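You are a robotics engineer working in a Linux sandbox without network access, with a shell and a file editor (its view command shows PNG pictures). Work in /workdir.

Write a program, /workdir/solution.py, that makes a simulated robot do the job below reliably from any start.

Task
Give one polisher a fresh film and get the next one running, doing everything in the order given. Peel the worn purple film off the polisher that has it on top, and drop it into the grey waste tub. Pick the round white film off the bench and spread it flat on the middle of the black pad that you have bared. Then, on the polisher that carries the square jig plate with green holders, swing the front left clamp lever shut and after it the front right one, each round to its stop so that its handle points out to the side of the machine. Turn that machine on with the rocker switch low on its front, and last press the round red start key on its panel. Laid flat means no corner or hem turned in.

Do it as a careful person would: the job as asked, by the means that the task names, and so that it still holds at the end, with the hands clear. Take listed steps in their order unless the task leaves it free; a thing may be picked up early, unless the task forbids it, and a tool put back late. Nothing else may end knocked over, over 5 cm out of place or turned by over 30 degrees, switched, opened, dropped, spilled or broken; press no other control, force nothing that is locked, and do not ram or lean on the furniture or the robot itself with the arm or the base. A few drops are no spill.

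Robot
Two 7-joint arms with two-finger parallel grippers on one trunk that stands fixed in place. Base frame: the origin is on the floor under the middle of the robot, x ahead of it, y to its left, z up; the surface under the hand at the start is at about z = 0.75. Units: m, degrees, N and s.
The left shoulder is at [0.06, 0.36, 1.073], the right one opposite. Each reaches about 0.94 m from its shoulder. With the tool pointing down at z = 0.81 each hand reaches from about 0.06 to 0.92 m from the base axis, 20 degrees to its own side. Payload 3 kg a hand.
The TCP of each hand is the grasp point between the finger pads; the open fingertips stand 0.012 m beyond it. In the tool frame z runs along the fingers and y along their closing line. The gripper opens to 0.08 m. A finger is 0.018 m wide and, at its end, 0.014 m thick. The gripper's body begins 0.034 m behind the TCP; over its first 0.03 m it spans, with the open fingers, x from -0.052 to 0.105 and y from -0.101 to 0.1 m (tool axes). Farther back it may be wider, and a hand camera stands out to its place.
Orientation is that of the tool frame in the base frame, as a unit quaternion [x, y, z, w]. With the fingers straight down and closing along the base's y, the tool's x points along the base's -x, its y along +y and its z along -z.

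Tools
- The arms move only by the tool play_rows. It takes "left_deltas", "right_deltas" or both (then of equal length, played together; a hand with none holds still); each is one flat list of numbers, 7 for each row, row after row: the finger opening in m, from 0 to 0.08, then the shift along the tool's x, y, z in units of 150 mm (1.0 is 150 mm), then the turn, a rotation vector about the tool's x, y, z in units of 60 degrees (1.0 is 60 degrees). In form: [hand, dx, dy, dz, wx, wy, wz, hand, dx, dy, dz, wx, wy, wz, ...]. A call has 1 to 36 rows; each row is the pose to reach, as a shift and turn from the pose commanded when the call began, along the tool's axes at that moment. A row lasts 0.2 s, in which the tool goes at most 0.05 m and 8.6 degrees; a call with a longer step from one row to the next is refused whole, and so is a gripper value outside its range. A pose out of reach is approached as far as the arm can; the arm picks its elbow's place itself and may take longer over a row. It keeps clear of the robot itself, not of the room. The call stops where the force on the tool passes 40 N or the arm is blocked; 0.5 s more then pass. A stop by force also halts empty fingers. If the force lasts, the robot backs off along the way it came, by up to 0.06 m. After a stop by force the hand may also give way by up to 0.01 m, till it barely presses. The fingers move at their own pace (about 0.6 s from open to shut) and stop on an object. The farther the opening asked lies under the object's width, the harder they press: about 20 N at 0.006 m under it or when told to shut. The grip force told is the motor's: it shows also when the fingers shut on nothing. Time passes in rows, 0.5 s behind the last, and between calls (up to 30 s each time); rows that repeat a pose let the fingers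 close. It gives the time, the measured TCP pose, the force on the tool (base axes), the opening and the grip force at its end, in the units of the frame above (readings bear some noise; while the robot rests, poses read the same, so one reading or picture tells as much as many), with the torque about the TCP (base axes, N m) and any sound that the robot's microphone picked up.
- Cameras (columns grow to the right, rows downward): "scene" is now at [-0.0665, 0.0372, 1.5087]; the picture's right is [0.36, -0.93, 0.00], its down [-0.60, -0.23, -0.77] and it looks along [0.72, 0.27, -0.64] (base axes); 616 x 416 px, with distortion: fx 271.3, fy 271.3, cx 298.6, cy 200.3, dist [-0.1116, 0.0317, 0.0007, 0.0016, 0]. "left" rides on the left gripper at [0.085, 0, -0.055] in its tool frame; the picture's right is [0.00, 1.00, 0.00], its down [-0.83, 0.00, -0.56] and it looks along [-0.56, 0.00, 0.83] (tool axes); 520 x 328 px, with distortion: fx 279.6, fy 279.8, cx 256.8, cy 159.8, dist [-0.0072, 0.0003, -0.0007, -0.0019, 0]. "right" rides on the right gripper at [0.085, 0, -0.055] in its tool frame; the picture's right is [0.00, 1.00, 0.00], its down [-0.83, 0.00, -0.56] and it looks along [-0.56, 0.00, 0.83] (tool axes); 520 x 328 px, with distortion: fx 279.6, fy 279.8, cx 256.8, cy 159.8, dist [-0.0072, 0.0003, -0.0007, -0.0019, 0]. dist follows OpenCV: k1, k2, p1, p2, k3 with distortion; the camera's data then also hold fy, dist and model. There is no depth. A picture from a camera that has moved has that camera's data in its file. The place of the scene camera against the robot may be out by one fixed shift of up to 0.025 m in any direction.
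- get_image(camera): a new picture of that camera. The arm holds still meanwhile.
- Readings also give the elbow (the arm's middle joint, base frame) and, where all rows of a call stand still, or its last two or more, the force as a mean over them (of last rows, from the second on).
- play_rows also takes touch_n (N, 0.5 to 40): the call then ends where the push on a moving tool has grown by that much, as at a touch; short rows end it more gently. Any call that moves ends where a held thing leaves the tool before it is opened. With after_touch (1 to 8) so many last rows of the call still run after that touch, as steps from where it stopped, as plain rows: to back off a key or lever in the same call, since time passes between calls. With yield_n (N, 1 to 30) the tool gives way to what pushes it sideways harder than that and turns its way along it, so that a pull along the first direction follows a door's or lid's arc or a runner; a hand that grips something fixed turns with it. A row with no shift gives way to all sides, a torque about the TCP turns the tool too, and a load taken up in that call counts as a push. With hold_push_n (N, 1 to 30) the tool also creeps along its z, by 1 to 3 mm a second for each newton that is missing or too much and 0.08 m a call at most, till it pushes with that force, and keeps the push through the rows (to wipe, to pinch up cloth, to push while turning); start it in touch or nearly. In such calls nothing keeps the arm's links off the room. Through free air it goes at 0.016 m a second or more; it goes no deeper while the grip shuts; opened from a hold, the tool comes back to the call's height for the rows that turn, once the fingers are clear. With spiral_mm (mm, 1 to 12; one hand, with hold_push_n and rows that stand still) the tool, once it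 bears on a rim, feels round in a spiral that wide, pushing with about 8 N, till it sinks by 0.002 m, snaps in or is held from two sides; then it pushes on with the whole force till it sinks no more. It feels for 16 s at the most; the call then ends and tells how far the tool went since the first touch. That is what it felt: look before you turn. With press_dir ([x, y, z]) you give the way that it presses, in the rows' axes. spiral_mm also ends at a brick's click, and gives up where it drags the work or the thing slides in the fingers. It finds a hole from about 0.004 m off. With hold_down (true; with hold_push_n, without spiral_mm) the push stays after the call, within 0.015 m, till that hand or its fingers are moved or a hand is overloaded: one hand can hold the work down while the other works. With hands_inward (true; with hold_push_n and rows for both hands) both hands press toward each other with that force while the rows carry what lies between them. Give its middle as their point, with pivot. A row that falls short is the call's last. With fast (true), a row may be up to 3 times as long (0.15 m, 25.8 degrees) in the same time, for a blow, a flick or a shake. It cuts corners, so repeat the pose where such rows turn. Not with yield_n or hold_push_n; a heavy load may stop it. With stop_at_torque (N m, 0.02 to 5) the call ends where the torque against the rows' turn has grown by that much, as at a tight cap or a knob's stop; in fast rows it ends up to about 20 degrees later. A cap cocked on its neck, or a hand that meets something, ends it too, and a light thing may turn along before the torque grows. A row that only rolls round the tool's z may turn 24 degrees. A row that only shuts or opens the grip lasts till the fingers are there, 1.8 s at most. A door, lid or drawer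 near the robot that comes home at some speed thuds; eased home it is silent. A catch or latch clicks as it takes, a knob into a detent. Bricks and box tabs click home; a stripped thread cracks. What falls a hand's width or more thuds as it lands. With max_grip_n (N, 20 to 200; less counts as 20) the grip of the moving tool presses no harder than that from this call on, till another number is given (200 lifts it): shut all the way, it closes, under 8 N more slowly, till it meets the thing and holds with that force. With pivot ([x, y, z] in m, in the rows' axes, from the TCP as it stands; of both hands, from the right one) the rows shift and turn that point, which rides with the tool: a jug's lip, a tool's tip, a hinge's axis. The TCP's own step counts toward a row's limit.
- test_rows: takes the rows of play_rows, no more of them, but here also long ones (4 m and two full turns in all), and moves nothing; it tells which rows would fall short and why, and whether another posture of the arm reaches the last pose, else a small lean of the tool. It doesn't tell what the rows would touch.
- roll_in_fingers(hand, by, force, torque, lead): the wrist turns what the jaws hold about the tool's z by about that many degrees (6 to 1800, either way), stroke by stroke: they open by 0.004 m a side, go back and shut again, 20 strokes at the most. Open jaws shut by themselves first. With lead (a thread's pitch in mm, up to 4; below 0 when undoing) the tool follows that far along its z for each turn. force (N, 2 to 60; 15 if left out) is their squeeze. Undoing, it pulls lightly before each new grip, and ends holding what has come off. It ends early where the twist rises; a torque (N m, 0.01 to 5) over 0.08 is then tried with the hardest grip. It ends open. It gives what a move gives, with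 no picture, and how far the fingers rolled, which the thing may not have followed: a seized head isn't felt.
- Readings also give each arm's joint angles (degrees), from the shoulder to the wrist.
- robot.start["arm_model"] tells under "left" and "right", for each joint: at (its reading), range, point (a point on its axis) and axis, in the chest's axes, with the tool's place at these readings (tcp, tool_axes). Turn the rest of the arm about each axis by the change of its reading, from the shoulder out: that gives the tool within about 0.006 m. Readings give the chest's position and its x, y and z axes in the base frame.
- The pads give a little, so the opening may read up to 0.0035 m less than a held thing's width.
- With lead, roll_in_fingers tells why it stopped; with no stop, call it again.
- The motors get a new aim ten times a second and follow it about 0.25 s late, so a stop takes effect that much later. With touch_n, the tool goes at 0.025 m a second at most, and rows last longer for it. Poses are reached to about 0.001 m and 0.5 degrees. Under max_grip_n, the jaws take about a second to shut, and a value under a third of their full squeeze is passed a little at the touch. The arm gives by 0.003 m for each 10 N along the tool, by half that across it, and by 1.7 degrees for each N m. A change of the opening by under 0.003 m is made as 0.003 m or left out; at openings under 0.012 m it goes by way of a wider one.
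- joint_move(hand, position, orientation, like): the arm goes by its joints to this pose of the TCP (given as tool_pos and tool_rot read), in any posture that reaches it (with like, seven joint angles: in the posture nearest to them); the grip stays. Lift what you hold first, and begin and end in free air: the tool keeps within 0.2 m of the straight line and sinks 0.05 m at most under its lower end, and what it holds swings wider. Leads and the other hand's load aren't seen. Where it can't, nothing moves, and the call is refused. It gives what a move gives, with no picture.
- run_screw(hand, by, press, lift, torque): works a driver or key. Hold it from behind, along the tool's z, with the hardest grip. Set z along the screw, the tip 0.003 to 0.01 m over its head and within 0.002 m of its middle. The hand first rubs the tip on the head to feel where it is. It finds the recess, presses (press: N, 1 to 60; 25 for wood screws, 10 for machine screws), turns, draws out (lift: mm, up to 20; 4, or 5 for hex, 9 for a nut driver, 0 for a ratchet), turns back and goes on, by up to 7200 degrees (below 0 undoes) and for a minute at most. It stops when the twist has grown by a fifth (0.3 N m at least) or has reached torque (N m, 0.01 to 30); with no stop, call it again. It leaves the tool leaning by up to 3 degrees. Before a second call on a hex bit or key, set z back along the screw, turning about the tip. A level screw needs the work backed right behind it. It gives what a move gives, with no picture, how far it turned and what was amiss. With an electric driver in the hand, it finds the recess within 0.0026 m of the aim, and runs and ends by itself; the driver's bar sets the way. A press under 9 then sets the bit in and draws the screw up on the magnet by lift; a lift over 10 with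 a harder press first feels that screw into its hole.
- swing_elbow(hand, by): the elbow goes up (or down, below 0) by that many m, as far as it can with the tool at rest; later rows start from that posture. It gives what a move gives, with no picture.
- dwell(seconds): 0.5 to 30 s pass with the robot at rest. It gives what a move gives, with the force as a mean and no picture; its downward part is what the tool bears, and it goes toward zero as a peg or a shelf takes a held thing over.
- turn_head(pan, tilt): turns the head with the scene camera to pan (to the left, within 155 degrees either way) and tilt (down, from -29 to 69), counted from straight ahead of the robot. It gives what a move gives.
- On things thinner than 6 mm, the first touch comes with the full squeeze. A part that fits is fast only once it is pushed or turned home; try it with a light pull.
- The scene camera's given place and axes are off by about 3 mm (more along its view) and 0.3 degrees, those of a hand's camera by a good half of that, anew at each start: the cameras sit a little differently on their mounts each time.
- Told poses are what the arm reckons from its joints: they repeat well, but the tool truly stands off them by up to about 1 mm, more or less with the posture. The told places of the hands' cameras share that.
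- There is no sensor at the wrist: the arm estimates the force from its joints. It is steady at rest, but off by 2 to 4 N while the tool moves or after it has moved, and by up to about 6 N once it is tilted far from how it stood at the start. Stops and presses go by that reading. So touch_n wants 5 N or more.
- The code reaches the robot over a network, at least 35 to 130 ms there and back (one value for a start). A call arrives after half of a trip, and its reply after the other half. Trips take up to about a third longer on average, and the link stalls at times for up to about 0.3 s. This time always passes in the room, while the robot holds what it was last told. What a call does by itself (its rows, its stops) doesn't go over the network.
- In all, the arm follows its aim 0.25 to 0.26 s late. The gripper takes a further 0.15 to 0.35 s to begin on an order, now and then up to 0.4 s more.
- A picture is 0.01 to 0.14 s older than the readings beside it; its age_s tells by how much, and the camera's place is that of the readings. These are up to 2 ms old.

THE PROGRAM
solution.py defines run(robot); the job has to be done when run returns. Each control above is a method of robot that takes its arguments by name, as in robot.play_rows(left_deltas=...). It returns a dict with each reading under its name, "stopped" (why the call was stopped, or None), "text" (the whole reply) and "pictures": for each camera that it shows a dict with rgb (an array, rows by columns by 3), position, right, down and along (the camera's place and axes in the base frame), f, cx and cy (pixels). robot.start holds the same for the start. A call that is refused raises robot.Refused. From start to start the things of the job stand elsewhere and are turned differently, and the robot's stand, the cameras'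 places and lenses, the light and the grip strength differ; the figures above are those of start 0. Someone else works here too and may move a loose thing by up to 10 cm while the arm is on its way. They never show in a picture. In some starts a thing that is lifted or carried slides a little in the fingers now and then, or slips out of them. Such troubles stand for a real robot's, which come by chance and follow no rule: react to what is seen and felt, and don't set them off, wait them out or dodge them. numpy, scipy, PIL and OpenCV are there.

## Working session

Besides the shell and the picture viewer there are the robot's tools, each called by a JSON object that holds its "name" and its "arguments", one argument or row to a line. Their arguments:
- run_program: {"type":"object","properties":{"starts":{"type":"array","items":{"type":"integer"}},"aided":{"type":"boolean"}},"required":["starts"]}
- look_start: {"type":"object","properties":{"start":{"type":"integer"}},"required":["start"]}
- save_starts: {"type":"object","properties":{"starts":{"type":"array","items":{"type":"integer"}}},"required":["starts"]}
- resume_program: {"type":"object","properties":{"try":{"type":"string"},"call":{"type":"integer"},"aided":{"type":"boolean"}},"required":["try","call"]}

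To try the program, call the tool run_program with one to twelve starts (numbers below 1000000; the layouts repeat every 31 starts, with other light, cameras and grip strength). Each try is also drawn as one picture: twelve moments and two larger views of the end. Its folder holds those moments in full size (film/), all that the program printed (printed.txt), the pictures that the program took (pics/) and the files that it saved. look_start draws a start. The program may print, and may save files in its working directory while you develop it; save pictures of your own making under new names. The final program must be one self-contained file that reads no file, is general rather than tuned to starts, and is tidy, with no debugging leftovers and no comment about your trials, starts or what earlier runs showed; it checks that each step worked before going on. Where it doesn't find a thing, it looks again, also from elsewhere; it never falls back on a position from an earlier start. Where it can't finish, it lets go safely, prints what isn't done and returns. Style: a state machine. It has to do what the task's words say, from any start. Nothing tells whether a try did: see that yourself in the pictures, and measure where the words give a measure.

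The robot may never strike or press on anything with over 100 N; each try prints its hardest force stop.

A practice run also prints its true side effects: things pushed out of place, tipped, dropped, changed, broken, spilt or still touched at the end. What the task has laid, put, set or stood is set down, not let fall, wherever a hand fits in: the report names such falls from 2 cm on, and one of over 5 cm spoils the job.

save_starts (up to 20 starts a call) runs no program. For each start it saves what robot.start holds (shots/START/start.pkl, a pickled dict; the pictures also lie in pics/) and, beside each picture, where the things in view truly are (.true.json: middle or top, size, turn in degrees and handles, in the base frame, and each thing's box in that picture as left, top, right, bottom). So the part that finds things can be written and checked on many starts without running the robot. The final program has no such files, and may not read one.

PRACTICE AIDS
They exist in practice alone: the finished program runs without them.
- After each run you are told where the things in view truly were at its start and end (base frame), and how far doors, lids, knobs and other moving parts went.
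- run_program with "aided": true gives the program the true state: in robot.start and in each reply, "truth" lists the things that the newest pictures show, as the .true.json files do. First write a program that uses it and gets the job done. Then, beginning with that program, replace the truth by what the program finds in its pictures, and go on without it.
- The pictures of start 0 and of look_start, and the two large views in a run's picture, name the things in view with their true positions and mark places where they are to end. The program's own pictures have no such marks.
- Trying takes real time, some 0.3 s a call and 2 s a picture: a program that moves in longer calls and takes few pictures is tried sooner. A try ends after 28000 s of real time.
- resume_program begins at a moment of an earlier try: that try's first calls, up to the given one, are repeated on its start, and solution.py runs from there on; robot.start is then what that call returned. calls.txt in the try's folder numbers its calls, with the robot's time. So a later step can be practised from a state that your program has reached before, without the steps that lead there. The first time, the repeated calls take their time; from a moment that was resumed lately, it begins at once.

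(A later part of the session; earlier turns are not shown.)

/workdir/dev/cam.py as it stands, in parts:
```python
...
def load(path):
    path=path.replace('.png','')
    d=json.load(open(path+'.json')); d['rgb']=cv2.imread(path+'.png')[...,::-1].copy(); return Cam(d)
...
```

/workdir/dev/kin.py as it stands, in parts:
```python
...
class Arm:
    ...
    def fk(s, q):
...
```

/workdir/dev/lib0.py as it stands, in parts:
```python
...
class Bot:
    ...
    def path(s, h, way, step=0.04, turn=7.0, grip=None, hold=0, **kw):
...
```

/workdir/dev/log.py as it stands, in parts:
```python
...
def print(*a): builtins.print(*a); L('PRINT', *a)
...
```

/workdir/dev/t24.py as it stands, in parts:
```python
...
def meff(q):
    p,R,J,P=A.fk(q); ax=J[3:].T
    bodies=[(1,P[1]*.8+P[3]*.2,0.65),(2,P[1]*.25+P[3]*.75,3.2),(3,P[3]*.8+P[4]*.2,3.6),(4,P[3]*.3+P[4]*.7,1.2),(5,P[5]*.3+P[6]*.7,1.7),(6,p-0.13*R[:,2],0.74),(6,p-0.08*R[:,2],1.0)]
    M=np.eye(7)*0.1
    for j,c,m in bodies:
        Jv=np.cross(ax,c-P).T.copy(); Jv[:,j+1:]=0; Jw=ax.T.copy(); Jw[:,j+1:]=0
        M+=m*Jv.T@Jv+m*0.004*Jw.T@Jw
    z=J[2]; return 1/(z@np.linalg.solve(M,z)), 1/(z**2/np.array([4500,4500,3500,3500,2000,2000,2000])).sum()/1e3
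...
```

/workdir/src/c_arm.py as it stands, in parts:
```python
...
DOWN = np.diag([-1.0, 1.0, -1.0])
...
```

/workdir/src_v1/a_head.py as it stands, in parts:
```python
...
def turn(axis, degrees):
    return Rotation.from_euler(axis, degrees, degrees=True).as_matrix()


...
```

```bash
cd /workdir; cat src/d_job.py
```

```text
# ---------------------------------------------------------------- the job

# The free lane in front of the polishers, and heights that clear their clamps and the tub.
LANE_X = -0.228
HIGH_Z = 1.135
LOW_Z = 0.93
RIGHT_REST = vec(0.42, -0.55, 1.25)

# Parts of a polisher in its own frame; a lever's angles are those of its handle.
Lever = collections.namedtuple("Lever", "pivot open shut")
LEFT_LEVER = Lever(vec(-0.094, 0.094, 1.056), 225.0, 110.0)
RIGHT_LEVER = Lever(vec(-0.094, -0.094, 1.056), 163.5, 278.5)
PAD_MIDDLE = vec(0.007, 0.003, PAD_Z)
ROCKER = vec(FRONT_X, -0.086, 0.786)
START_KEY = vec(-0.151, -0.056, 0.87)
PANEL_IN = vec(0.905, 0, -0.426)
DISPLAYS = np.array([START_KEY + vec(0, 0.055 + across, 0) + up * PANEL_UP
                     for across, up in grid(span(0.054, 0.001), np.arange(0.029, 0.049, 0.001))])

# In the tool's frame: the edge of the finger that presses, and where a pinched film shows.
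PRESSING_EDGE = vec(-0.009, 0.045, 0.012)
AHEAD_OF_FINGERS = grid(np.linspace(0.016, 0.024, 5), span(0.006, 0.002), [0.005])


class State(enum.Enum):
    SURVEY = "find the two polishers"
    FIND_WORN = "find the purple film"
    PEEL = "peel the purple film off"
    DUMP = "drop the purple film into the tub"
    FIND_FRESH = "find the white film"
    PICK = "pick the white film up"
    LAY = "lay the white film on the pad"
    CENTRE = "spread the white film on the middle of the pad"
    LEFT_LEVER = "shut the front left lever"
    RIGHT_LEVER = "shut the front right lever"
    SWITCH_ON = "turn the jig polisher on"
    START = "press its start key"
    DONE = "nothing"


class Job:
    """Each state has a method of its name that does the step, checks it and returns the next state.

    The left hand works the films, the rocker and the key; the right hand works the levers.
    A step that runs into trouble is tried again, from a new look where it needs one.
    """

    MOST_VISITS = 8
    AFTER_TROUBLE = {State.PEEL: State.FIND_WORN, State.PICK: State.FIND_FRESH}
    CARRYING = (State.DUMP, State.LAY)

    def __init__(self, robot):
        self.robot = robot
        self.left, self.right = Arm(robot, "left"), Arm(robot, "right")
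        self.visits = collections.Counter()
        self.first = self.second = self.tub = self.seat = self.film = None

    def run(self, state=State.SURVEY):
        while state is not State.DONE and self.visits[state] < self.MOST_VISITS:
            self.visits[state] += 1
            try:
                state = getattr(self, state.name.lower())()
            except (Trouble, self.robot.Refused) as trouble:
                print(f"Could not {state.value}: {trouble}.")
                state = self.AFTER_TROUBLE.get(state, state)
        self.let_go(state)
        steps = list(State)
        undone = "; ".join(step.value for step in steps[steps.index(state):-1])
        print(f"Not done: {undone}." if undone else "The job is done.")

    def let_go(self, state):
        """Leave a film that is still in the hand on the pad, and take both hands clear."""
        try:
            if state in self.CARRYING:
                self.set_on_pad()
            if self.first is not None:
                self.park_right()
                self.park_left()
        except (Trouble, self.robot.Refused) as trouble:
            print(f"Could not take the hands clear: {trouble}.")

    # -- ways

    def upright(self, machine):
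        return turn("z", machine[3]) @ DOWN

    def go(self, arm, machine, target, rotation, step=0.04):
        """Take a hand to a pose above the polisher or before it, by the free lane in front of it."""
        here, there = to_local(machine, arm.position), to_local(machine, target)
        over_here, over_there = here[0] > -0.2 and here[2] > 1.0, there[0] > -0.2 and there[2] > 1.0
        stops = []
        if here[2] < (HIGH_Z if over_here else LOW_Z) - 0.02:
            stops.append(vec(here[0], here[1], HIGH_Z) if over_here else vec(LANE_X, here[1], LOW_Z))
        if over_here != over_there:
            stops.append(vec(LANE_X, (here if over_here else there)[1], HIGH_Z))
        for stop in stops:
            point = to_base(machine, stop)
            arm.move(point, reaching_down(point, machine[3], 0.33), step, slack=0.015)
        arm.move(target, rotation, step)

    def park_left(self):
        self.left.grip = OPEN
        self.go(self.left, self.first, to_base(self.first, vec(LANE_X, -0.05, 1.2)), DOWN)

    def park_right(self):
        self.go(self.right, self.second, RIGHT_REST, DOWN)

    def obstacles(self):
        """The tub, all that stands behind the polishers' front line, and the polishers' tops."""
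        return [Box(self.tub, np.append(-TUB_HALF, -0.1), np.append(TUB_HALF, 0)),
                Box(self.first, vec(FRONT_X, -2, 0), vec(1, 2, 0.92)),
                Box(self.first, vec(FRONT_X + 0.02, -2, 0), vec(1, 2, 1.075))]

    def room_over(self, point):
        """The room that the upright hand has around it with its fingertips at this point."""
        return clearance(self.obstacles(), point + TIP_LENGTH * UP, self.upright(self.first))

    # -- views

    def view_pad(self):
        self.go(self.left, self.first, to_base(self.first, PAD_MIDDLE + vec(-0.03, 0, 0.125)), self.upright(self.first))
        return self.left.look()

    def view_bench(self, across, height=1.12):
        above = to_base(self.first, vec(LANE_X, across, height))
        self.go(self.left, self.first, above, turn("z", self.first[3]) @ turn("y", 20) @ DOWN)
        return self.left.look()

    def view_panel(self):
        """Face the panel of the jig polisher with the left hand, and measure its place anew."""
        before = to_base(self.second, vec(-0.215, -0.02, 0.98))
        self.go(self.left, self.second, before, turn("z", self.second[3] + 5) @ turn("y", -35) @ DOWN)
        view = self.left.look()
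        place, match = view.fit(view.brightness, PANEL, self.second + grid(span(0.015, 0.005), span(0.015, 0.005), [0], [0]), 0.005)
        if match < 0.6:
            raise Trouble("the panel of the polisher is not in sight")
        self.second = place
        return view

    def measure_polisher(self, arm, place, height, lean):
        """The place of a polisher, from the outline of its panel."""
        for back, across in ((0, 0), (0.03, -0.05), (0.03, 0.05)):
            above = to_base(place, vec(LANE_X - 0.01 - back, across, height))
            self.go(arm, place, above, turn("z", place[3]) @ turn("y", lean) @ DOWN)
            view = arm.look()
            near = place + grid(span(0.06, 0.005), span(0.06, 0.005), [0], span(25, 5))
            found, match = view.fit(view.brightness, PANEL, near, 0.005)
            if match > 0.75:
                return found
        raise Trouble("the panel of the polisher is not in sight")

    def find_tub(self):
        """Look until nearly the whole rim of the tub shows; the view is from its side, past a held film."""
        across = -0.15 if self.tub is None else to_local(self.first, self.tub[:3])[1] + 0.13
        for aside in (0.13, -0.13, 0.2, 0):
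            view = self.view_bench(across)
            near = grid(-0.3 + span(0.072, 0.006), across + span(0.33, 0.006), [TUB_RIM_Z], np.arange(0, 180, 7.5))
            near[:, :3] = to_base(self.first, near[:, :3])
            place, match = view.fit(view.rims, TUB, near, 0.006)
            if match > 0.66:
                self.tub = place
                return view
            across = np.clip(to_local(self.first, place[:3])[1] + aside, -0.5, 0.1)
        raise Trouble("the tub is not in sight")

    def see_film(self, view, middle, half, least=0.55):
        """The middle of a film that lies flat within this much of a point, or None."""
        near = np.append(middle, 0) + grid(span(half[0], 0.008), span(half[1], 0.008), [0], [0])
        place, match = view.fit(view.paleness, FILM, near, 0.008)
        return place[:3] if match > least else None

    def shows_worn_held(self, view):
        return view.sample(view.purple, self.left.position + AHEAD_OF_FINGERS @ self.left.rotation.T).mean() > 0.3

    def shows_worn_in_tub(self, view):
        points = grid(span(0.16, 0.004), span(0.16, 0.004), [0])
        purple = np.nan_to_num(view.sample(view.purple, to_base(self.tub, points))) > 0.5
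        inside = (np.abs(points[:, :2]) < TUB_HALF + 0.003).all(axis=1)
        return purple[inside].sum() > 100 and purple[~inside].sum() < 20

    # -- handling a film

    def come_down(self, point):
        """Bring the left hand upright to just above a point of the bench."""
        above = vec(point[0], point[1], LOW_Z - 0.03)
        self.go(self.left, self.first, above, reaching_down(above, self.first[3], 0.33))
        self.left.move(point + 0.05 * UP, self.upright(self.first), step=0.02)

    def slide(self, spot, offset):
        """Drag the film that lies under the fingertips."""
        self.left.bear_on(spot, 3)
        self.left.shift(offset, rows=int(np.linalg.norm(offset) / 0.004) + 2)
        self.left.shift(0.03 * UP, rows=4)

    def make_room(self):
        """Slide the film along the bench to the nearest place where the hand fits over it."""
        slides = sorted(grid(span(0.1, 0.01), span(0.12, 0.01), [0]), key=np.linalg.norm)
        slide = next((slide for slide in slides if self.room_over(self.film + slide) > 0.018), None)
        if slide is None:
            raise Trouble("there is no room for the hand near the film")

        def merit(spot):
            return min(self.room_over(spot), self.room_over(spot + slide), 0.02) - 0.1 * np.linalg.norm(spot - self.film)

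        offsets = grid(span(0.04, 0.01), span(0.04, 0.01), [0])
        spot = max(self.film + offsets[np.linalg.norm(offsets, axis=1) < 0.045], key=merit)
        self.left.grip = 0.01
        self.come_down(spot)
        self.slide(spot, slide)

    def stand_over_film(self):
        """Bring the open left hand just above the film; False where that had to be slid clear first."""
        if self.film[2] > TUB_RIM_Z:
            self.left.move(self.film + 0.05 * UP)
        elif self.room_over(self.film) > 0.01:
            self.come_down(self.film)
        else:
            self.make_room()
            return False
        return True

    def drop_pose(self):
        """Low over the middle of the tub, with the fold of the film along its length."""
        length = (self.tub[3] - self.first[3] + 90) % 180 - 90
        options = [(height, yaw) for height in (0.86, 0.88, 0.9, 0.94) for yaw in sorted(span(90, 5), key=abs)
                   if abs((yaw - length + 90) % 180 - 90) <= 35]
        for height, yaw in options:
            position = vec(self.tub[0], self.tub[1], height)
            rotation = reaching_down(position, self.first[3] + yaw, 0.37)
            if clearance(self.obstacles(), position, rotation) > 0.012:
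                return position, rotation
        raise Trouble("there is no room for the hand over the tub")

    def set_on_pad(self):
        """Lower the held film until its flaps touch the pad, and let it spring open there."""
        self.go(self.left, self.first, vec(self.seat[0], self.seat[1], HIGH_Z), self.upright(self.first), 0.025)
        self.left.move(self.seat + 0.047 * UP, step=0.012)
        self.left.set_grip(0.05)
        self.left.set_grip(OPEN)

    # -- working a lever, the rocker and the key

    def lever_pose(self, lever, angle, gap=0.0, lift=0.0):
        """The shut fingers beside the handle of a lever at this angle, this gap short of touching it."""
        yaw = np.clip(angle - 180, -25, 60)
        along = turn("z", angle) @ vec(1, 0, 0)
        onward = np.sign(lever.shut - lever.open) * np.cross(UP, along)
        thickness = 0.009 + np.abs(onward @ turn("z", yaw)) @ vec(0.009, 0.015, 0)
        point = lever.pivot + 0.042 * along - (thickness + gap) * onward + lift * UP
        return to_base(self.second, point), turn("z", self.second[3] + yaw) @ DOWN

    def shut(self, lever):
        """Push a lever round until the fingers feel its stop, and check that this is where it should be."""
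        way = np.sign(lever.shut - lever.open)

        def pose(past, gap=0.0):
            return self.lever_pose(lever, lever.shut + past * way, gap)

        self.right.grip = 0.0
        self.go(self.right, self.second, *self.lever_pose(lever, lever.open, 0.009, 0.07))
        self.right.move(*self.lever_pose(lever, lever.open, 0.009), step=0.015, touch_n=12)
        reply = self.right.follow([pose(past) for past in np.linspace(-abs(lever.shut - lever.open), -15, 13)])
        if not reply["stopped"]:
            reply = self.right.follow([pose(past) for past in span(15, 5)], touch_n=10)
        past = min(np.arange(-115, 30), key=lambda past: np.linalg.norm(pose(past)[0] - self.right.position))
        self.right.move(*pose(past, 0.007), step=0.01)
        self.right.move(self.right.position + 0.07 * UP, step=0.02)
        if not reply["stopped"] or abs(past) > 9:
            raise Trouble("the lever did not come to its stop")

    def finger_pose(self, point, yaw):
        """The leaning left hand with the edge of one finger at this point of the jig polisher."""
        rotation = turn("z", self.second[3] + yaw) @ turn("y", -35) @ DOWN
        return to_base(self.second, point) - rotation @ PRESSING_EDGE, rotation

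    def press(self, point, way, force):
        """Press with one finger until it feels this force; says whether something clicked."""
        ready, before = point - 0.02 * way, vec(-0.21, -0.07, 0.89)
        yaw = max((10, 15, 20, 25), key=lambda yaw: min(clearance(self.obstacles()[:1], *self.finger_pose(ready, yaw)), 0.025))
        self.left.move(*self.finger_pose(before, yaw))
        self.left.move(*self.finger_pose(ready, yaw), step=0.02)
        clicks = self.left.clicks
        self.left.follow([self.finger_pose(point + 0.012 * way, yaw)], 0.004, touch_n=force)
        self.left.move(*self.finger_pose(ready, yaw), step=0.02)
        self.left.move(*self.finger_pose(before + 0.03 * UP, yaw))
        return self.left.clicks > clicks

    # -- states

    def survey(self):
        worn = jig = None
        for pan in (None, 10, 35, -15):
            if pan is None and self.visits[State.SURVEY] == 1:
                picture = self.robot.start["pictures"]["scene"]
            else:
                self.robot.turn_head(pan=pan or 20, tilt=38)
                picture = self.robot.get_image(camera="scene")["pictures"]["scene"]
            view = View(picture)
            films = [middle for middle, area, _ in view.patches(view.purple, PAD_Z) if 0.006 < area < 0.03]
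            jigs = [middle for middle, area, width in view.patches(view.green, JIG_Z, 9) if area > 0.003 and width < 0.16]
            worn, jig = films[0] if films else worn, jigs[0] if jigs else jig
            self.right.move(RIGHT_REST, DOWN)
            if worn is not None and jig is not None:
                self.second = vec(jig[0], jig[1], 0, 0)
                self.first = self.measure_polisher(self.left, vec(worn[0] - 0.02, worn[1] - 0.01, 0, 0), 1.13, 10)
                return State.FIND_WORN
            self.left.move(RIGHT_REST * vec(1, -1.3, 1), DOWN)
        raise Trouble("the purple film or the green holders are not in sight")

    def find_worn(self):
        self.left.grip = OPEN
        view = self.view_pad()
        if self.seat is None:
            middle = to_base(self.first, PAD_MIDDLE)
            film = self.see_film(view, middle, (0.008, 0.008))
            self.seat = film if film is not None and np.linalg.norm(film - middle) < 0.012 else middle
        for film, area, _ in view.patches(view.purple, PAD_Z):
            if area > 0.003 and np.linalg.norm(film - self.seat) < 0.06:
                self.film = self.seat + np.clip(film - self.seat, -0.025, 0.025)
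                return State.PEEL
        if self.shows_worn_in_tub(self.find_tub()):
            return State.FIND_FRESH
        for across in (0.0, -0.25):
            view = self.view_bench(across)
            for film, area, _ in view.patches(view.purple, BENCH_Z):
                if area > 0.003 and to_local(self.first, film)[0] < FRONT_X:
                    self.film = film
                    return State.PEEL
        raise Trouble("the purple film is not in sight")

    def peel(self):
        """Gather the film into a fold between the fingertips, pinch that and lift it off."""
        if not self.stand_over_film():
            return State.FIND_WORN
        self.left.bear_on(self.film, 6)
        self.left.set_grip(0.04)
        self.left.set_grip(0.0)
        self.left.shift(0.01 * UP, rows=2)
        self.left.move(self.film + 0.05 * UP, step=0.012)
        return State.DUMP if self.shows_worn_held(self.left.look()) else State.FIND_WORN

    def dump(self):
        self.find_tub()
        position, rotation = self.drop_pose()
        self.left.move(position + 0.15 * UP, rotation, slack=0.015)
        view = self.left.look()
        if not self.shows_worn_held(view):
            return State.FIND_WORN
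        self.rim = view.match(view.rims, TUB, self.tub + grid([0, 0.02], [0, 0.03], [0], [0]), 0.004)
        self.left.move(position, rotation, step=0.025)
        self.left.set_grip(OPEN)
        self.left.move(position + 0.15 * UP, rotation, slack=0.015)
        return State.FIND_FRESH if self.shows_worn_in_tub(self.find_tub()) else State.FIND_WORN

    def find_fresh(self):
        self.left.grip = OPEN
        for across in (-0.08, 0.08, -0.25):
            view = self.view_bench(across, 1.08)
            self.film = self.see_film(view, to_base(self.first, vec(-0.29, across, BENCH_Z)), (0.11, 0.3))
            if self.film is not None:
                return State.PICK
        if self.see_film(self.view_pad(), self.seat, (0.056, 0.056)) is not None:
            return State.CENTRE
        raise Trouble("the white film is not in sight")

    def pick(self):
        """Gather the film into an arch wide enough not to crease it, which holds by its own spring."""
        if not self.stand_over_film():
            return State.FIND_FRESH
        film = self.see_film(self.left.look(), self.film, (0.024, 0.024), 0.35)
        if film is None or self.room_over(film) < 0.005:
            return State.FIND_FRESH
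        self.left.bear_on(film, 3.5)
        for opening in (0.068, 0.056, 0.043):
            self.left.set_grip(opening)
        self.left.shift(0.006 * UP, 0.032)
        self.left.move(film + 0.05 * UP, step=0.01)
        left_behind = self.see_film(self.left.look(), film, (0.024, 0.024)) is not None
        return State.FIND_FRESH if left_behind else State.LAY

    def lay(self):
        self.set_on_pad()
        return State.CENTRE

    def centre(self):
        film = self.see_film(self.view_pad(), self.seat, (0.056, 0.056))
        if film is None:
            return State.FIND_FRESH
        if np.linalg.norm(film - self.seat) > 0.002 + 0.001 * self.visits[State.CENTRE]:
            spot = (film + self.seat) / 2
            self.left.grip = 0.06
            self.left.move(spot + 0.05 * UP)
            self.slide(spot, self.seat - film)
            return State.CENTRE
        self.park_left()
        return State.LEFT_LEVER

    def left_lever(self):
        self.second = self.measure_polisher(self.right, self.second, 1.08, 0)
        self.shut(LEFT_LEVER)
        return State.RIGHT_LEVER

    def right_lever(self):
        self.shut(RIGHT_LEVER)
        return State.SWITCH_ON

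    def switch_on(self):
        self.park_right()
        self.go(self.left, self.second, to_base(self.second, vec(-0.22, -0.02, HIGH_Z)), turn("y", -10) @ DOWN)
        self.view_panel()
        self.press(ROCKER, vec(1, 0, 0), 7 + self.visits[State.SWITCH_ON])
        view = self.view_panel()
        self.lit = np.nanmean(view.sample(view.red, to_base(self.second, DISPLAYS)))
        if not self.lit > 0.03:
            raise Trouble("the displays stay dark")
        return State.START

    def start(self):
        if not self.press(START_KEY, PANEL_IN, 5 + self.visits[State.START]):
            self.view_panel()
            raise Trouble("the key did not click")
        return State.DONE
```

```bash
cd /workdir; cat dev/log.py dev/x3.py dev/x5.py dev/kin.py dev/t24.py dev/mont.py; ls runs; ls runs/017*
```

```text
# ---- development wrapper
import builtins
_log = open('log.txt', 'w')
def L(*a): builtins.print(*a, file=_log, flush=True)
def print(*a): builtins.print(*a); L('PRINT', *a)
np.set_printoptions(precision=4, suppress=True, linewidth=220)
TR = {}
class Spy:
    def __init__(s, robot): s.r = robot; s.n = 0; s.Refused = robot.Refused; s.start = robot.start; s.take(robot.start); s.verbose = True
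    def take(s, rep):
        if 'clock' in rep: s.last = rep
        if rep.get('truth'): TR['now'] = rep['truth']
        for t in rep.get('truth') or []: TR.setdefault('first', {}).setdefault((t['name'], round(t.get('centre', t.get('top'))[2], 1), round(t.get('centre', t.get('top'))[1] / 0.5 - 0.4)), t)
    def __getattr__(s, name):
        def call(**kw):
            rep = getattr(s.r, name)(**kw); s.n += 1; s.take(rep)
            if name == 'play_rows' and s.verbose:
                h = 'left' if 'left_deltas' in kw else 'right'
                heard = rep['text'][rep['text'].find('heard'):][:30].split('\n')[0] if 'heard' in rep['text'] else ''
                L('  %3d %s n%-2d' % (s.n, h[0], len(kw[h + '_deltas']) // 7), rep[h + '_tool_pos'], 'F', rep[h + '_ft_force'], 'g', rep[h + '_finger_gap'], 'q', [int(x) for x in rep[h + '_joint angles']],
                  'SHORT' if any('out of reach' in k for k in rep) else '', ('STOP ' + rep['stopped'][:70]) if rep['stopped'] else '', heard, films(rep, h))
            elif name == 'get_image': L('  %3d image' % s.n, kw['camera'])
            return rep
        return call
def films(rep, h):
    c = [t for t in rep.get('truth') or [] if t['name'] == 'polishing film']
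    if not c or h != 'left': return ''
    t = min(c, key=lambda t: np.linalg.norm(np.array(t['centre']) - rep['left_tool_pos']))
    return 'film %s top %.3f c %s o %.2f' % (t['centre'], t['top_z'], [round((x[2] - t['centre'][2]) * 1e3) for x in t['own_corners']], t['lies_open'])
_fit = View.fit
def fit(self, layer, outline, places, spacing):
    p, m = _fit(self, layer, outline, places, spacing)
    kind = 'FILM' if outline is FILM else 'TUB' if outline is TUB else 'PANEL'
    name = {'FILM': 'polishing film', 'TUB': 'waste water tub', 'PANEL': 'start key'}[kind]
    c = [t for t in TR.get('now', []) if t['name'] == name]; err = ''
    if c:
        q = to_base(p, vec(-0.151, -0.0545, 0.87)) if kind == 'PANEL' else p[:3]
        t = min(c, key=lambda t: np.linalg.norm(np.array(t['centre']) - q))
        if np.linalg.norm(q - t['centre']) < 0.3: err = 'err %s' % ((q - t['centre'])[:2] * 1e3).round(1) + (' yaw %.1f' % ((p[3] - t['yaw'] + 90) % 180 - 90) if kind == 'TUB' else '')
    L('  FIT', kind, p, 'match %.2f' % m, err)
    return p, m
View.fit = fit
def _wrap(name):
    f = getattr(Job, name)
    def g(self):
        L('STATE', name, 't=%.0f' % self.robot.last['clock']); r = f(self)
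        for k in ('rim', 'lit'):
            if hasattr(self, k): L('  INFO', k, getattr(self, k)); delattr(self, k)
        return r
    setattr(Job, name, g)
for _s in State:
    if hasattr(Job, _s.name.lower()): _wrap(_s.name.lower())
def run(robot):
    Job(Spy(robot)).run()
def white():
    t = max((t for t in TR['now'] if t['name'] == 'polishing film'), key=lambda t: t['centre'][2])
    return 'c %s top %.0f corners %s' % (t['centre'], (t['top_z'] - PAD_Z) * 1e3, [round((c[2] - PAD_Z) * 1e3) for c in t['own_corners']])
_c = Job.centre
def centre(self):
    r = _c(self)
    if r is State.LEFT_LEVER and self.visits['spread'] == 0:
        self.visits['spread'] = 1; a = self.left; self.view_pad(); L('X before', white())
        for yaw in (0, 60):
            a.grip = 0.012; a.move(self.seat + 0.12 * UP, turn('z', yaw) @ DOWN); a.move(self.seat + 0.05 * UP); a.bear_on(self.seat, 2.5)
            for g in (0.035, 0.058, 0.08): a.set_grip(g)
            a.shift(0.03 * UP, rows=4); a.move(self.seat + 0.12 * UP); self.view_pad(); L('X spread', yaw, white())
        return State.CENTRE
    return r
Job.centre = centre
_s = Job.start
def start(self):
    r = _s(self)
    for n in range(3):
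        self.view_panel(); rep = self.robot.dwell(seconds=1); L('X text', rep['text'][-150:].replace('\n', ' | '))
    return r
Job.start = start
def run(robot):
    spy = Spy(robot); spy.verbose = False; job = Job(spy); job.survey(); job.find_tub(); job.find_fresh(); a = job.left
    c = job.film
    def st(tag): L('X', tag, [int(q) for q in spy.last['left_joint angles']], spy.last['left_elbow'], spy.last['left_tool_pos'])
    st('view')
    above = vec(c[0], c[1], 0.95); job.go(a, job.first, above, reaching_down(above, 0, 0.36)); st('above')
    r = a.note(spy.swing_elbow(hand='left', by=-0.33)); st('swung'); L('X', {k: v for k, v in r.items() if k not in ('text', 'truth', 'pictures') and not k.startswith(('left', 'right', 'chest'))})
    job.come_down(c); st('down')
    def touch(lean, depth, yaw=0, roll=0):
        R = turn('z', yaw) @ turn('y', lean) @ turn('x', roll) @ DOWN
        h = 0.0012 + 0.012 * np.cos(np.radians(lean)) + 0.009 * abs(np.sin(np.radians(lean)))
        try:
            a.move(c + (h + 0.01) * UP, R, step=0.01)
        except Trouble as e: return 'unreachable'
        free = spy.last['left_ft_force'][2]
        r = a.play([(c + (h + z) * UP, R) for z in (0.007, 0.004, 0.001, -depth, -depth)])
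        s = 'z%.1f %.0f%s' % ((a.position[2] - 0.75 - h) * 1e3, r['left_ft_force'][2] - free, '!' if r['stopped'] else '')
        for n in range(2):
            r = a.play([(a.position, a.rotation)] * 3)
            s += ' STOP' if r['stopped'] else ' %.1f/%.0f' % (r['left_mean force'][2] - free, r['left_ft_force'][2] - free)
        a.shift(0.015 * UP, rows=2)
        return s
    for n in range(2):
        L('X', ' | '.join(touch(0, d) for d in (0.001, 0.002, 0.003))); st('touched')
    job.view_pad(); st('pad')
    job.park_left(); st('park')
    a.note(spy.swing_elbow(hand='left', by=0.4)); st('back')
import numpy as np, pickle
from scipy.spatial.transform import Rotation as Rot
class Arm:
    def __init__(s, start, hand):
        m = start['arm_model'][hand]
        C = np.array(start['chest axes']).T; c = np.array(start['chest position'])
        s.q0 = np.radians(m['at']); s.lim = np.radians(m['range'])
        s.pt = np.array(m['point']) @ C.T + c; s.ax = np.array(m['axis']) @ C.T
        s.ax /= np.linalg.norm(s.ax, axis=1)[:, None]
        s.tcp = C @ np.array(m['tcp']) + c; s.R = Rot.from_matrix(C @ np.array(m['tool_axes']).T).as_matrix()
    def fk(s, q):
        R = np.eye(3); t = np.zeros(3); P = []; A = []
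        for i in range(7):
            P.append(R @ s.pt[i] + t); A.append(R @ s.ax[i])
            Ri = Rot.from_rotvec(s.ax[i] * (q[i] - s.q0[i])).as_matrix()
            t = t + R @ (s.pt[i] - Ri @ s.pt[i]); R = R @ Ri
        p = R @ s.tcp + t; P = np.array(P); A = np.array(A)
        J = np.vstack([np.cross(A, p - P).T, A.T])
        return p, R @ s.R, J, P
    def ik(s, p, R, q):
        q = q.copy()
        for it in range(80):
            a, A, J, P = s.fk(q)
            e = np.r_[p - a, 0.3*Rot.from_matrix(R @ A.T).as_rotvec()]
            if np.linalg.norm(e) < 2e-4: return q
            J = J.copy(); J[3:] *= 0.3
            d = J.T @ np.linalg.solve(J @ J.T + 1e-4 * np.eye(6), e)
            q = np.clip(q + d * min(1, 0.3 / np.abs(d).max()), s.lim[:, 0] + 0.05, s.lim[:, 1] - 0.05)
    def sv(s, q):
        J = s.fk(q)[2].copy(); J[3:] *= 0.3
        return np.linalg.svd(J)[1][-1]
if __name__ == '__main__':
    np.set_printoptions(precision=2, suppress=True, linewidth=200)
    st = pickle.load(open('shots/12/start.pkl', 'rb')); A = Arm(st, 'left')
    for q in ([-3.6, 18.4, -1.2, 157.2, 5.2, 4.3, -9.9], [2.6, 15.6, 0.2, 165.1, 3.8, -0.8, -1.0], [-2.9, 26.5, -1.4, 138.5, 2.4, 14.9, -6.4],[-2.6, 30.1, -2.9, 81.9, 1.6, 67.8, -5.7]):
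        p, R, J, P = A.fk(np.radians(q)); print(np.round(p,4).tolist(), 'sv %.3f' % A.sv(np.radians(q)), P[3], P[4])
    DOWN = np.diag([-1., 1, -1]); rng = np.random.default_rng(0)
    for tgt in [(0.29,0.45),(0.34,0.4),(0.39,0.4),(0.44,0.35)]:
        print(tgt); sols = []
        for k in range(250):
            q = A.ik(np.array([*tgt, 0.763]), DOWN, rng.uniform(A.lim[:, 0], A.lim[:, 1]))
            if q is not None and A.fk(q)[3][3][2]>1.0: sols.append(q)
        sols.sort(key=lambda q: A.fk(q)[3][3][1])
        for q in sols[::max(1,len(sols)//9)]:
            p, R, J, P = A.fk(q); print('  ', np.degrees(q).round(0), 'sv %.3f' % A.sv(q), 'elbow', P[3], 'wrist', P[4])
import sys; sys.path.insert(0,'dev')
import numpy as np, pickle
from kin import Arm as K, Rot
exec(open('src/a_head.py').read()); DOWN=np.diag([-1.,1,-1])
np.set_printoptions(precision=2,suppress=True,linewidth=200)
st=pickle.load(open('shots/12/start.pkl','rb')); A=K(st,'left')
def meff(q):
    p,R,J,P=A.fk(q); ax=J[3:].T
    bodies=[(1,P[1]*.8+P[3]*.2,0.65),(2,P[1]*.25+P[3]*.75,3.2),(3,P[3]*.8+P[4]*.2,3.6),(4,P[3]*.3+P[4]*.7,1.2),(5,P[5]*.3+P[6]*.7,1.7),(6,p-0.13*R[:,2],0.74),(6,p-0.08*R[:,2],1.0)]
    M=np.eye(7)*0.1
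    for j,c,m in bodies:
        Jv=np.cross(ax,c-P).T.copy(); Jv[:,j+1:]=0; Jw=ax.T.copy(); Jw[:,j+1:]=0
        M+=m*Jv.T@Jv+m*0.004*Jw.T@Jw
    z=J[2]; return 1/(z@np.linalg.solve(M,z)), 1/(z**2/np.array([4500,4500,3500,3500,2000,2000,2000])).sum()/1e3
if __name__=='__main__':
  for n,q in dict(pad=[-2.6,30,-2.9,82,1.6,68,-5.7],s12=[-2.9,26.5,-1.4,138.5,2.4,14.9,-6.4],s13=[-14,19,-2,153,7,7,-23],s5=[-3,13,0,165,7,1,-11],s5l8=[1,12,-7,161,3,13,-8],s5l15=[3,13,-8,157,1,24,-6],s5m5=[-11,14,6,167,10,-7,-14],s22=[-108,-31,116,168,97,28,-86],s22l8=[-112,-30,117,167,77,28,-70],s22l15=[-111,-30,115,166,62,31,-58],s22m5=[-118,-25,123,167,108,20,-100]).items():
    q=np.radians(q); print(n,'m %.1f k %.1f'%meff(q),'elbow',A.fk(q)[3][3])
  rng=np.random.default_rng(0)
  for tgt in [(0.29,0.45),(0.34,0.4),(0.39,0.4),(0.44,0.35)]:
    print(tgt); sols=[]
    for k in range(150):
        q=A.ik(np.array([*tgt,0.763]),DOWN,rng.uniform(A.lim[:,0],A.lim[:,1]))
        if q is not None and A.fk(q)[3][3][2]>0.95: sols.append(q)
    sols.sort(key=lambda q:A.fk(q)[3][3][1])
    for q in sols[::max(1,len(sols)//8)]: print('  ',np.degrees(q).round(0),'m %.1f k %.1f'%meff(q),'elbow',A.fk(q)[3][3])
import sys, cv2, numpy as np
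def mont(files,out,cols=3,scale=1.0,labels=None):
    ims=[cv2.imread(f) if isinstance(f,str) else f for f in files]
    ims=[cv2.resize(i,None,fx=scale,fy=scale,interpolation=cv2.INTER_CUBIC if scale>1 else cv2.INTER_AREA) for i in ims]
    h=max(i.shape[0] for i in ims); w=max(i.shape[1] for i in ims)
    rows=(len(ims)+cols-1)//cols
    M=np.zeros((rows*h,cols*w,3),np.uint8)
    for k,i in enumerate(ims):
        r,c=divmod(k,cols); M[r*h:r*h+i.shape[0],c*w:c*w+i.shape[1]]=i
        lab=labels[k] if labels else (files[k][-28:] if isinstance(files[k],str) else str(k))
        cv2.putText(M,lab,(c*w+3,r*h+14),cv2.FONT_HERSHEY_SIMPLEX,0.45,(0,255,255),1)
    cv2.imwrite(out,M)
if __name__=='__main__':
    mont(sys.argv[4:],sys.argv[1],int(sys.argv[2]),float(sys.argv[3]))
003_start0
004_start0
005_start0
006_start0
007_start0
007_start1
007_start4
007_start6
007_start7
007_start9
008_start12
009_start12
010_start12
011_start6
012_start0
012_start2
012_start22
013_start0
013_start1
013_start12
013_start6
014_start0
014_start12
014_start2
014_start5
015_start0
015_start13
015_start22
015_start5
016_start22
016_start5
017_start13
017_start22
017_start5
018_start12
018_start22
018_start5
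018_start7
019_start2
019_start22
019_start30
020_start22
020_start6
021_start6
022_start6
023_start22
023_start5
024_start2
024_start22
024_start5
runs/017_start13:
calls.txt
film
film.png
log.txt
pics
printed.txt
solution.py

runs/017_start22:
calls.txt
film
film.png
log.txt
pics
printed.txt
solution.py

runs/017_start5:
calls.txt
film
film.png
log.txt
pics
printed.txt
solution.py
```

View /workdir/start0/pics/000_scene.png

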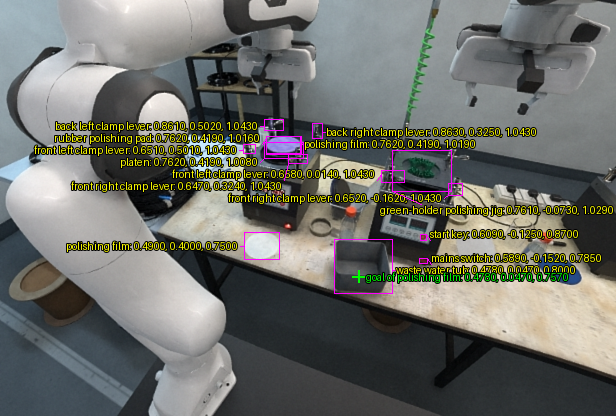

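```bash
cd /workdir; for r in runs/024_*; do echo $r; grep -v image $r/log.txt | cut -c1-260; tail -3 $r/printed.txt; done; python3 dev/t24.py
```

```text
runs/024_start2
STATE survey t=0
  FIT PANEL [ 0.6057  0.418   0.     -0.0097] match 0.99 
  FIT TUB [ 0.3101  0.0818  0.85   87.754 ] match 0.93 err [ 1.1 -1.2] yaw -0.2
STATE find_fresh t=10
  FIT FILM [0.341  0.4005 0.75   0.    ] match 0.98 err [1.  0.5]
X view [1, -28, 1, 142, 1, 85, 2] [-0.0159, 0.3592, 1.391] [0.3786, 0.3384, 1.0805]
X above [-3, -26, -5, 162, -2, 60, -6] [-0.0082, 0.363, 1.3918] [0.3414, 0.3999, 0.9498]
X swung [69, -94, -73, 155, -63, 110, 49] [0.0251, 0.685, 1.0689] [0.3414, 0.4001, 0.9492]
X {'stopped': None, 'clock': 17.6, 'head pan, tilt': [20.0, 38.0]}
  File "solution.py", line 277, in move
    raise Trouble(f"the {self.side} hand cannot reach {np.round(position, 3)}")
<run_path>.Trouble: the left hand cannot reach [0.341 0.4   0.8  ]
runs/024_start22
STATE survey t=0
  FIT PANEL [ 0.5555  0.468   0.     -0.26  ] match 0.99 
  FIT TUB [ 0.2657  0.1841  0.85   76.2746] match 0.94 err [0.7 0.1] yaw 0.3
STATE find_fresh t=9
  FIT FILM [0.2911 0.4514 0.75   0.    ] match 0.98 err [1.1 1.4]
X view [-6, -37, 1, 150, -1, 87, -5] [-0.0681, 0.3429, 1.373] [0.3278, 0.3892, 1.0793]
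X above [-12, -27, -10, 163, -4, 69, -17] [-0.017, 0.3579, 1.3899] [0.2907, 0.4508, 0.9501]
X swung [55, -95, -74, 155, -56, 114, 38] [-0.0529, 0.6659, 1.066] [0.2916, 0.4505, 0.9499]
X {'stopped': None, 'clock': 17.0, 'head pan, tilt': [20.1, 38.0]}
  File "solution.py", line 277, in move
    raise Trouble(f"the {self.side} hand cannot reach {np.round(position, 3)}")
<run_path>.Trouble: the left hand cannot reach [0.291 0.451 0.8  ]
runs/024_start5
STATE survey t=0
  FIT PANEL [ 0.6529  0.4157  0.     -0.1448] match 0.99 
  FIT TUB [0.3563 0.06   0.85   3.2124] match 0.89 err [-2.7 -4. ] yaw 0.2
STATE find_fresh t=10
  FIT FILM [0.3882 0.3983 0.75   0.    ] match 0.96 err [-1.8 -1.7]
X view [2, -19, 0, 135, 1, 84, 2] [0.033, 0.3611, 1.398] [0.4251, 0.3365, 1.0797]
X above [-1, -24, -5, 162, -2, 48, -4] [0.0051, 0.366, 1.3951] [0.3874, 0.3985, 0.9503]
X swung [71, -92, -74, 154, -71, 102, 47] [0.036, 0.6862, 1.0799] [0.3885, 0.3982, 0.9499]
X {'stopped': None, 'clock': 18.1, 'head pan, tilt': [19.9, 38.1]}
X down [68, -79, -102, 159, -98, 75, 47] [0.0188, 0.682, 1.112] [0.3886, 0.3981, 0.7997]
X z0.3 3 3.7/4 3.7/4 | z0.1 5 4.4/4 4.4/4 | z0.1 9 8.8/9 8.8/9
X touched [70, -79, -107, 157, -102, 73, 48] [0.028, 0.683, 1.107] [0.3882, 0.398, 0.7756]
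X z0.4 6 5.6/5 5.6/6 | z0.2 5 5.3/5 5.3/5 | z0.1 10 9.7/10 9.7/10
X touched [70, -79, -107, 157, -102, 73, 48] [0.0291, 0.6831, 1.107] [0.388, 0.3985, 0.7743]
X pad [103, -60, -73, 100, -58, 99, 31] [0.201, 0.598, 1.2481] [0.6301, 0.4183, 1.1435]
X park [79, -67, -45, 128, -43, 105, 44] [0.0699, 0.6349, 1.2482] [0.4252, 0.366, 1.2005]
X back [21, -36, -16, 132, -9, 83, 9] [-0.049, 0.427, 1.3741] [0.4255, 0.3661, 1.2004]
pad m 4.5 k 5.6 elbow [0.29 0.37 1.31]
s12 m 6.9 k 13.2 elbow [0.27 0.37 1.32]
s13 m 7.6 k 18.0 elbow [0.23 0.41 1.35]
s5 m 8.7 k 25.2 elbow [0.21 0.37 1.36]
s5l8 m 9.9 k 26.0 elbow [0.21 0.37 1.37]
s5l15 m 10.9 k 28.8 elbow [0.21 0.36 1.36]
s5m5 m 7.7 k 24.3 elbow [0.22 0.38 1.36]
s22 m 12.4 k 106.5 elbow [0.19 0.2  1.33]
s22l8 m 14.5 k 116.8 elbow [0.2  0.21 1.33]
s22l15 m 16.8 k 128.8 elbow [0.2  0.21 1.33]
s22m5 m 12.7 k 118.2 elbow [0.2  0.24 1.34]
(0.29, 0.45)
   [ 97.  78. -65. 171. 113.  74. -75.] m 6.3 k 37.5 elbow [0.1  0.04 1.11]
   [ 75.  40. -63. 168. 102.  36. -87.] m 10.9 k 89.3 elbow [0.19 0.16 1.29]
   [-161.  -28.  126.  167.  -80.  -22.   47.] m 11.3 k 68.7 elbow [0.26 0.36 1.33]
   [ -17.   17.   14.  162.  108.   -4. -111.] m 10.4 k 54.0 elbow [0.23 0.39 1.35]
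   [ 127.  -22. -133.  169.   74.  -17.  -82.] m 11.7 k 62.9 elbow [0.21 0.46 1.34]
   [-94.  23.  46. 166. -99.  17.  50.] m 13.6 k 122.4 elbow [0.11 0.54 1.34]
   [-105.   29.   55.  167. -100.   24.   48.] m 13.1 k 120.0 elbow [0.08 0.56 1.33]
   [  41.  -78. -115.  171. -113.   74.   32.] m 6.3 k 37.6 elbow [-0.13  0.62  1.11]
   [-135.   69.   66.  170. -110.   65.   35.] m 7.0 k 44.8 elbow [-0.1   0.63  1.16]
(0.34, 0.4)
   [102.  78. -68. 165. 108.  73. -63.] m 6.0 k 34.0 elbow [0.07 0.04 1.11]
   [-70. -95. 115. 166. 115.  89. -58.] m 5.2 k 27.2 elbow [0.03 0.04 1.01]
   [-70. -96. 115. 166. 116.  90. -57.] m 5.2 k 26.7 elbow [0.02 0.04 1.  ]
   [ 94.  61. -68. 164. 103.  56. -68.] m 7.2 k 45.4 elbow [0.11 0.06 1.2 ]
   [-150.  -17.  161.  163.   84.    6.  -72.] m 10.8 k 54.9 elbow [0.22 0.3  1.35]
   [-11.  15.  16. 169.  49.  -5. -45.] m 10.3 k 39.3 elbow [0.22 0.37 1.36]
   [ 126.  -37. -123.  157.   92.  -30.  -95.] m 9.4 k 54.6 elbow [0.25 0.5  1.3 ]
   [  53.  -96. -115.  166. -116.   90.   41.] m 5.2 k 26.7 elbow [-0.06  0.65  1.  ]
   [  65.  -71. -112.  164. -106.   66.   49.] m 6.4 k 38.0 elbow [-0.    0.67  1.15]
(0.39, 0.4)
   [ 98.  88. -70. 157. 107.  81. -61.] m 5.2 k 25.3 elbow [0.09 0.04 1.06]
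   [-79. -96. 110. 158. 111.  88. -58.] m 5.0 k 23.6 elbow [0.08 0.04 1.01]
   [ 81.  50. -65. 156.  93.  44. -67.] m 7.8 k 43.8 elbow [0.18 0.11 1.25]
   [  33.   38.  -51.  144. -107.  -30.   98.] m 8.3 k 38.0 elbow [0.29 0.29 1.29]
   [-153.  -19.  161.  159.   63.    7.  -54.] m 9.7 k 35.9 elbow [0.23 0.31 1.35]
   [ -9.  16.  -0. 165. -11.  -0.   1.] m 9.2 k 27.6 elbow [0.22 0.39 1.35]
   [ -46.   38.   51.  144.  107.  -30. -112.] m 8.2 k 37.9 elbow [0.27 0.49 1.29]
   [  65.  -96. -110.  158. -111.   88.   44.] m 5.0 k 23.6 elbow [0.   0.67 1.01]
   [  73.  -76. -110.  157. -103.   69.   49.] m 5.8 k 28.7 elbow [0.04 0.68 1.12]
(0.44, 0.35)
   [ 98.  87. -73. 149. 104.  79. -52.] m 5.1 k 21.1 elbow [0.09 0.04 1.06]
   [101.  96. -73. 150. 108.  87. -50.] m 4.8 k 20.0 elbow [0.08 0.04 1.02]
   [-108.  -38.  126.  149.   79.   31.  -53.] m 8.5 k 38.5 elbow [0.2  0.16 1.29]
   [ 22.  20. -12. 155.  36.   7. -26.] m 8.5 k 23.2 elbow [0.24 0.31 1.34]
   [  11.   34.  -13.  125. -161.  -23. -198.] m 7.3 k 24.5 elbow [0.3  0.33 1.29]
   [ -4.  19.   3. 157. -11.   5.   9.] m 8.3 k 21.2 elbow [0.24 0.37 1.35]
   [ 152.  -21. -161.  153.  -46.    9.   36.] m 8.7 k 25.4 elbow [0.24 0.42 1.34]
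   [-73.  42.  58. 149. -82.  35.  57.] m 8.0 k 37.1 elbow [0.2  0.57 1.28]
   [ -93.   82.   72.  149. -101.   74.   56.] m 5.3 k 22.0 elbow [0.12 0.68 1.09]
```

```bash
cd /workdir; cat > dev/t26.py <<'E'
import sys; sys.path.insert(0,'dev')
from t24 import *
print(np.degrees(A.lim).round(0).tolist())
from scipy.optimize import least_squares
def solve(p,R,ez,q0):
    def f(q):
        a,B,J,P=A.fk(q); return np.r_[a-p,0.3*Rot.from_matrix(R@B.T).as_rotvec(),0.05*(P[3][2]-ez)]
    r=least_squares(f,q0); return r.x, np.linalg.norm(r.fun[:6])
for tgt in [(0.29,0.45),(0.29,0.35),(0.34,0.4),(0.39,0.4),(0.44,0.35)]:
  print(tgt)
  for ez in (1.1,1.17):
    for lean in (0,8,15):
        q=np.radians([60,-85,-100,160,-90,80,40]); s=''
        for z in (0.9,0.83,0.8,0.78,0.763):
            q,e=solve(np.array([*tgt,z]),turn('y',lean)@DOWN,ez,q)
            s+=' %3.0f%s'%(np.degrees(q[3]),'!' if e>1e-3 else ' ')
        print('  ez',ez,'lean',lean,'q4',s,np.degrees(q).round(0),'m %.1f k %.1f'%meff(q),A.fk(q)[3][3])
E
python3 dev/t26.py; python3 - <<'E'
import json,glob,collections
c=collections.defaultdict(list)
for s in range(31):
    t=json.load(open(glob.glob(f'/workdir/shots/{s}/pics/*scene.true.json')[0]))
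    t=t if isinstance(t,list) else t.get('things',t)
    f=[x for x in t if x['name']=='polishing film']
    w=[x['centre'] for x in f if x['centre'][2]<0.8]
    c[tuple(round(v,2) for v in w[0][:2]) if w else None].append(s)
for k in sorted(c,key=str): print(k,c[k])
E
```

```text
[[-164.0, 164.0], [-99.0, 99.0], [-164.0, 164.0], [6.0, 174.0], [-164.0, 164.0], [-33.0, 179.0], [-209.0, 119.0]]
(0.29, 0.45)
  ez 1.1 lean 0 q4  176  175  174  172  171  [  40.  -79. -115.  171. -113.   75.   32.] m 6.2 k 36.9 [-0.13  0.62  1.1 ]
  ez 1.1 lean 8 q4  170  171  169  168  167  [  47.  -80. -111.  167. -104.   82.   34.] m 6.9 k 44.0 [-0.1   0.65  1.1 ]
  ez 1.1 lean 15 q4  166  166  165  164  163  [  54.  -80. -109.  163.  -96.   87.   36.] m 7.3 k 48.1 [-0.06  0.66  1.1 ]
  ez 1.17 lean 0 q4  176  175  173  171  170  [  47.  -66. -113.  170. -109.   63.   36.] m 7.2 k 47.1 [-0.09  0.63  1.17]
  ez 1.17 lean 8 q4  171  171  169  168  167  [  53.  -67. -110.  167.  -99.   69.   36.] m 8.1 k 54.9 [-0.06  0.65  1.17]
  ez 1.17 lean 15 q4  167  167  165  164  163  [  58.  -67. -109.  163.  -91.   75.   37.] m 8.4 k 59.4 [-0.03  0.66  1.17]
(0.29, 0.35)
  ez 1.1 lean 0 q4  179  179  177  175  174  [  60.  -78. -117.  174. -116.   76.   54.] m 6.4 k 37.5 [-0.04  0.67  1.1 ]
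  ez 1.1 lean 8 q4  173  173  172  171  170  [  66.  -79. -113.  170. -104.   80.   54.] m 7.0 k 44.5 [0.   0.68 1.1 ]
  ez 1.1 lean 15 q4  168  169  168  167  165  [  71.  -80. -111.  165.  -95.   83.   55.] m 7.3 k 48.3 [0.03 0.68 1.1 ]
  ez 1.17 lean 0 q4  180  178  176  174  172  [  67.  -66. -115.  172. -111.   63.   59.] m 7.5 k 49.1 [0.01 0.67 1.17]
  ez 1.17 lean 8 q4  174  173  172  170  169  [  72.  -67. -112.  169.  -99.   67.   57.] m 8.2 k 56.3 [0.04 0.67 1.17]
  ez 1.17 lean 15 q4  169  169  168  167  165  [  76.  -67. -111.  165.  -90.   71.   55.] m 8.5 k 60.6 [0.06 0.67 1.17]
(0.34, 0.4)
  ez 1.1 lean 0 q4  169  169  168  166  165  [  61.  -80. -112.  165. -109.   74.   47.] m 5.9 k 33.4 [-0.03  0.67  1.1 ]
  ez 1.1 lean 8 q4  164  164  163  162  161  [  67.  -80. -109.  161.  -99.   80.   47.] m 6.4 k 36.9 [0.01 0.68 1.1 ]
  ez 1.1 lean 15 q4  159  160  159  158  157  [  71.  -81. -108.  157.  -92.   84.   47.] m 6.7 k 38.7 [0.03 0.68 1.1 ]
  ez 1.17 lean 0 q4  170  169  167  166  164  [  67.  -67. -112.  164. -104.   62.   50.] m 6.8 k 41.1 [0.01 0.67 1.17]
  ez 1.17 lean 8 q4  165  164  163  162  161  [  71.  -67. -110.  161.  -94.   67.   48.] m 7.4 k 44.7 [0.04 0.67 1.17]
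  ez 1.17 lean 15 q4  160  160  159  158  157  [  76.  -67. -109.  157.  -86.   72.   46.] m 7.7 k 46.7 [0.06 0.67 1.17]
(0.39, 0.4)
  ez 1.1 lean 0 q4  160  160  159  158  157  [  71.  -80. -110.  157. -104.   73.   49.] m 5.6 k 27.4 [0.03 0.68 1.1 ]
  ez 1.1 lean 8 q4  155  155  155  154  153  [  76.  -81. -108.  153.  -95.   79.   47.] m 6.0 k 29.0 [0.06 0.69 1.1 ]
  ez 1.1 lean 15 q4  150  151  150  149  149  [  80.  -81. -107.  149.  -88.   84.   47.] m 6.2 k 29.9 [0.08 0.68 1.1 ]
  ez 1.17 lean 0 q4  161  160  159  158  156  [  77.  -67. -111.  156.  -99.   61.   51.] m 6.3 k 32.5 [0.06 0.67 1.17]
  ez 1.17 lean 8 q4  156  156  155  154  153  [  81.  -67. -109.  153.  -89.   66.   48.] m 6.8 k 34.1 [0.09 0.67 1.17]
  ez 1.17 lean 15 q4  151  151  151  150  149  [  85.  -67. -109.  149.  -82.   71.   46.] m 7.1 k 35.1 [0.11 0.67 1.17]
(0.44, 0.35)
  ez 1.1 lean 0 q4  152  152  151  150  149  [  87.  -80. -108.  149. -101.   73.   56.] m 5.3 k 22.2 [0.12 0.68 1.1 ]
  ez 1.1 lean 8 q4  147  147  146  145  145  [  91.  -81. -107.  145.  -92.   77.   54.] m 5.7 k 23.0 [0.14 0.67 1.1 ]
  ez 1.1 lean 15 q4  142  142  142  141  140  [  94.  -81. -106.  140.  -84.   82.   52.] m 5.8 k 23.4 [0.16 0.67 1.1 ]
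  ez 1.17 lean 0 q4  153  152  151  150  149  [  92.  -67. -111.  149.  -95.   60.   58.] m 6.0 k 25.8 [0.15 0.66 1.17]
  ez 1.17 lean 8 q4  147  147  146  146  145  [  96.  -67. -110.  145.  -85.   65.   53.] m 6.4 k 26.5 [0.17 0.65 1.17]
  ez 1.17 lean 15 q4  143  143  142  142  141  [  99.  -67. -110.  141.  -77.   69.   50.] m 6.6 k 27.1 [0.18 0.65 1.17]
(0.29, 0.45) [22]
(0.34, 0.4) [2, 8, 24, 29]
(0.39, 0.4) [5, 21]
(0.39, 0.45) [27]
(0.44, 0.35) [3, 7, 20]
(0.44, 0.4) [4, 11, 16, 18, 25]
(0.44, 0.45) [9, 13, 14, 17]
(0.49, 0.35) [30]
(0.49, 0.4) [0, 6]
(0.49, 0.45) [1, 10, 15, 19, 23, 26]
(0.54, 0.4) [12, 28]
```

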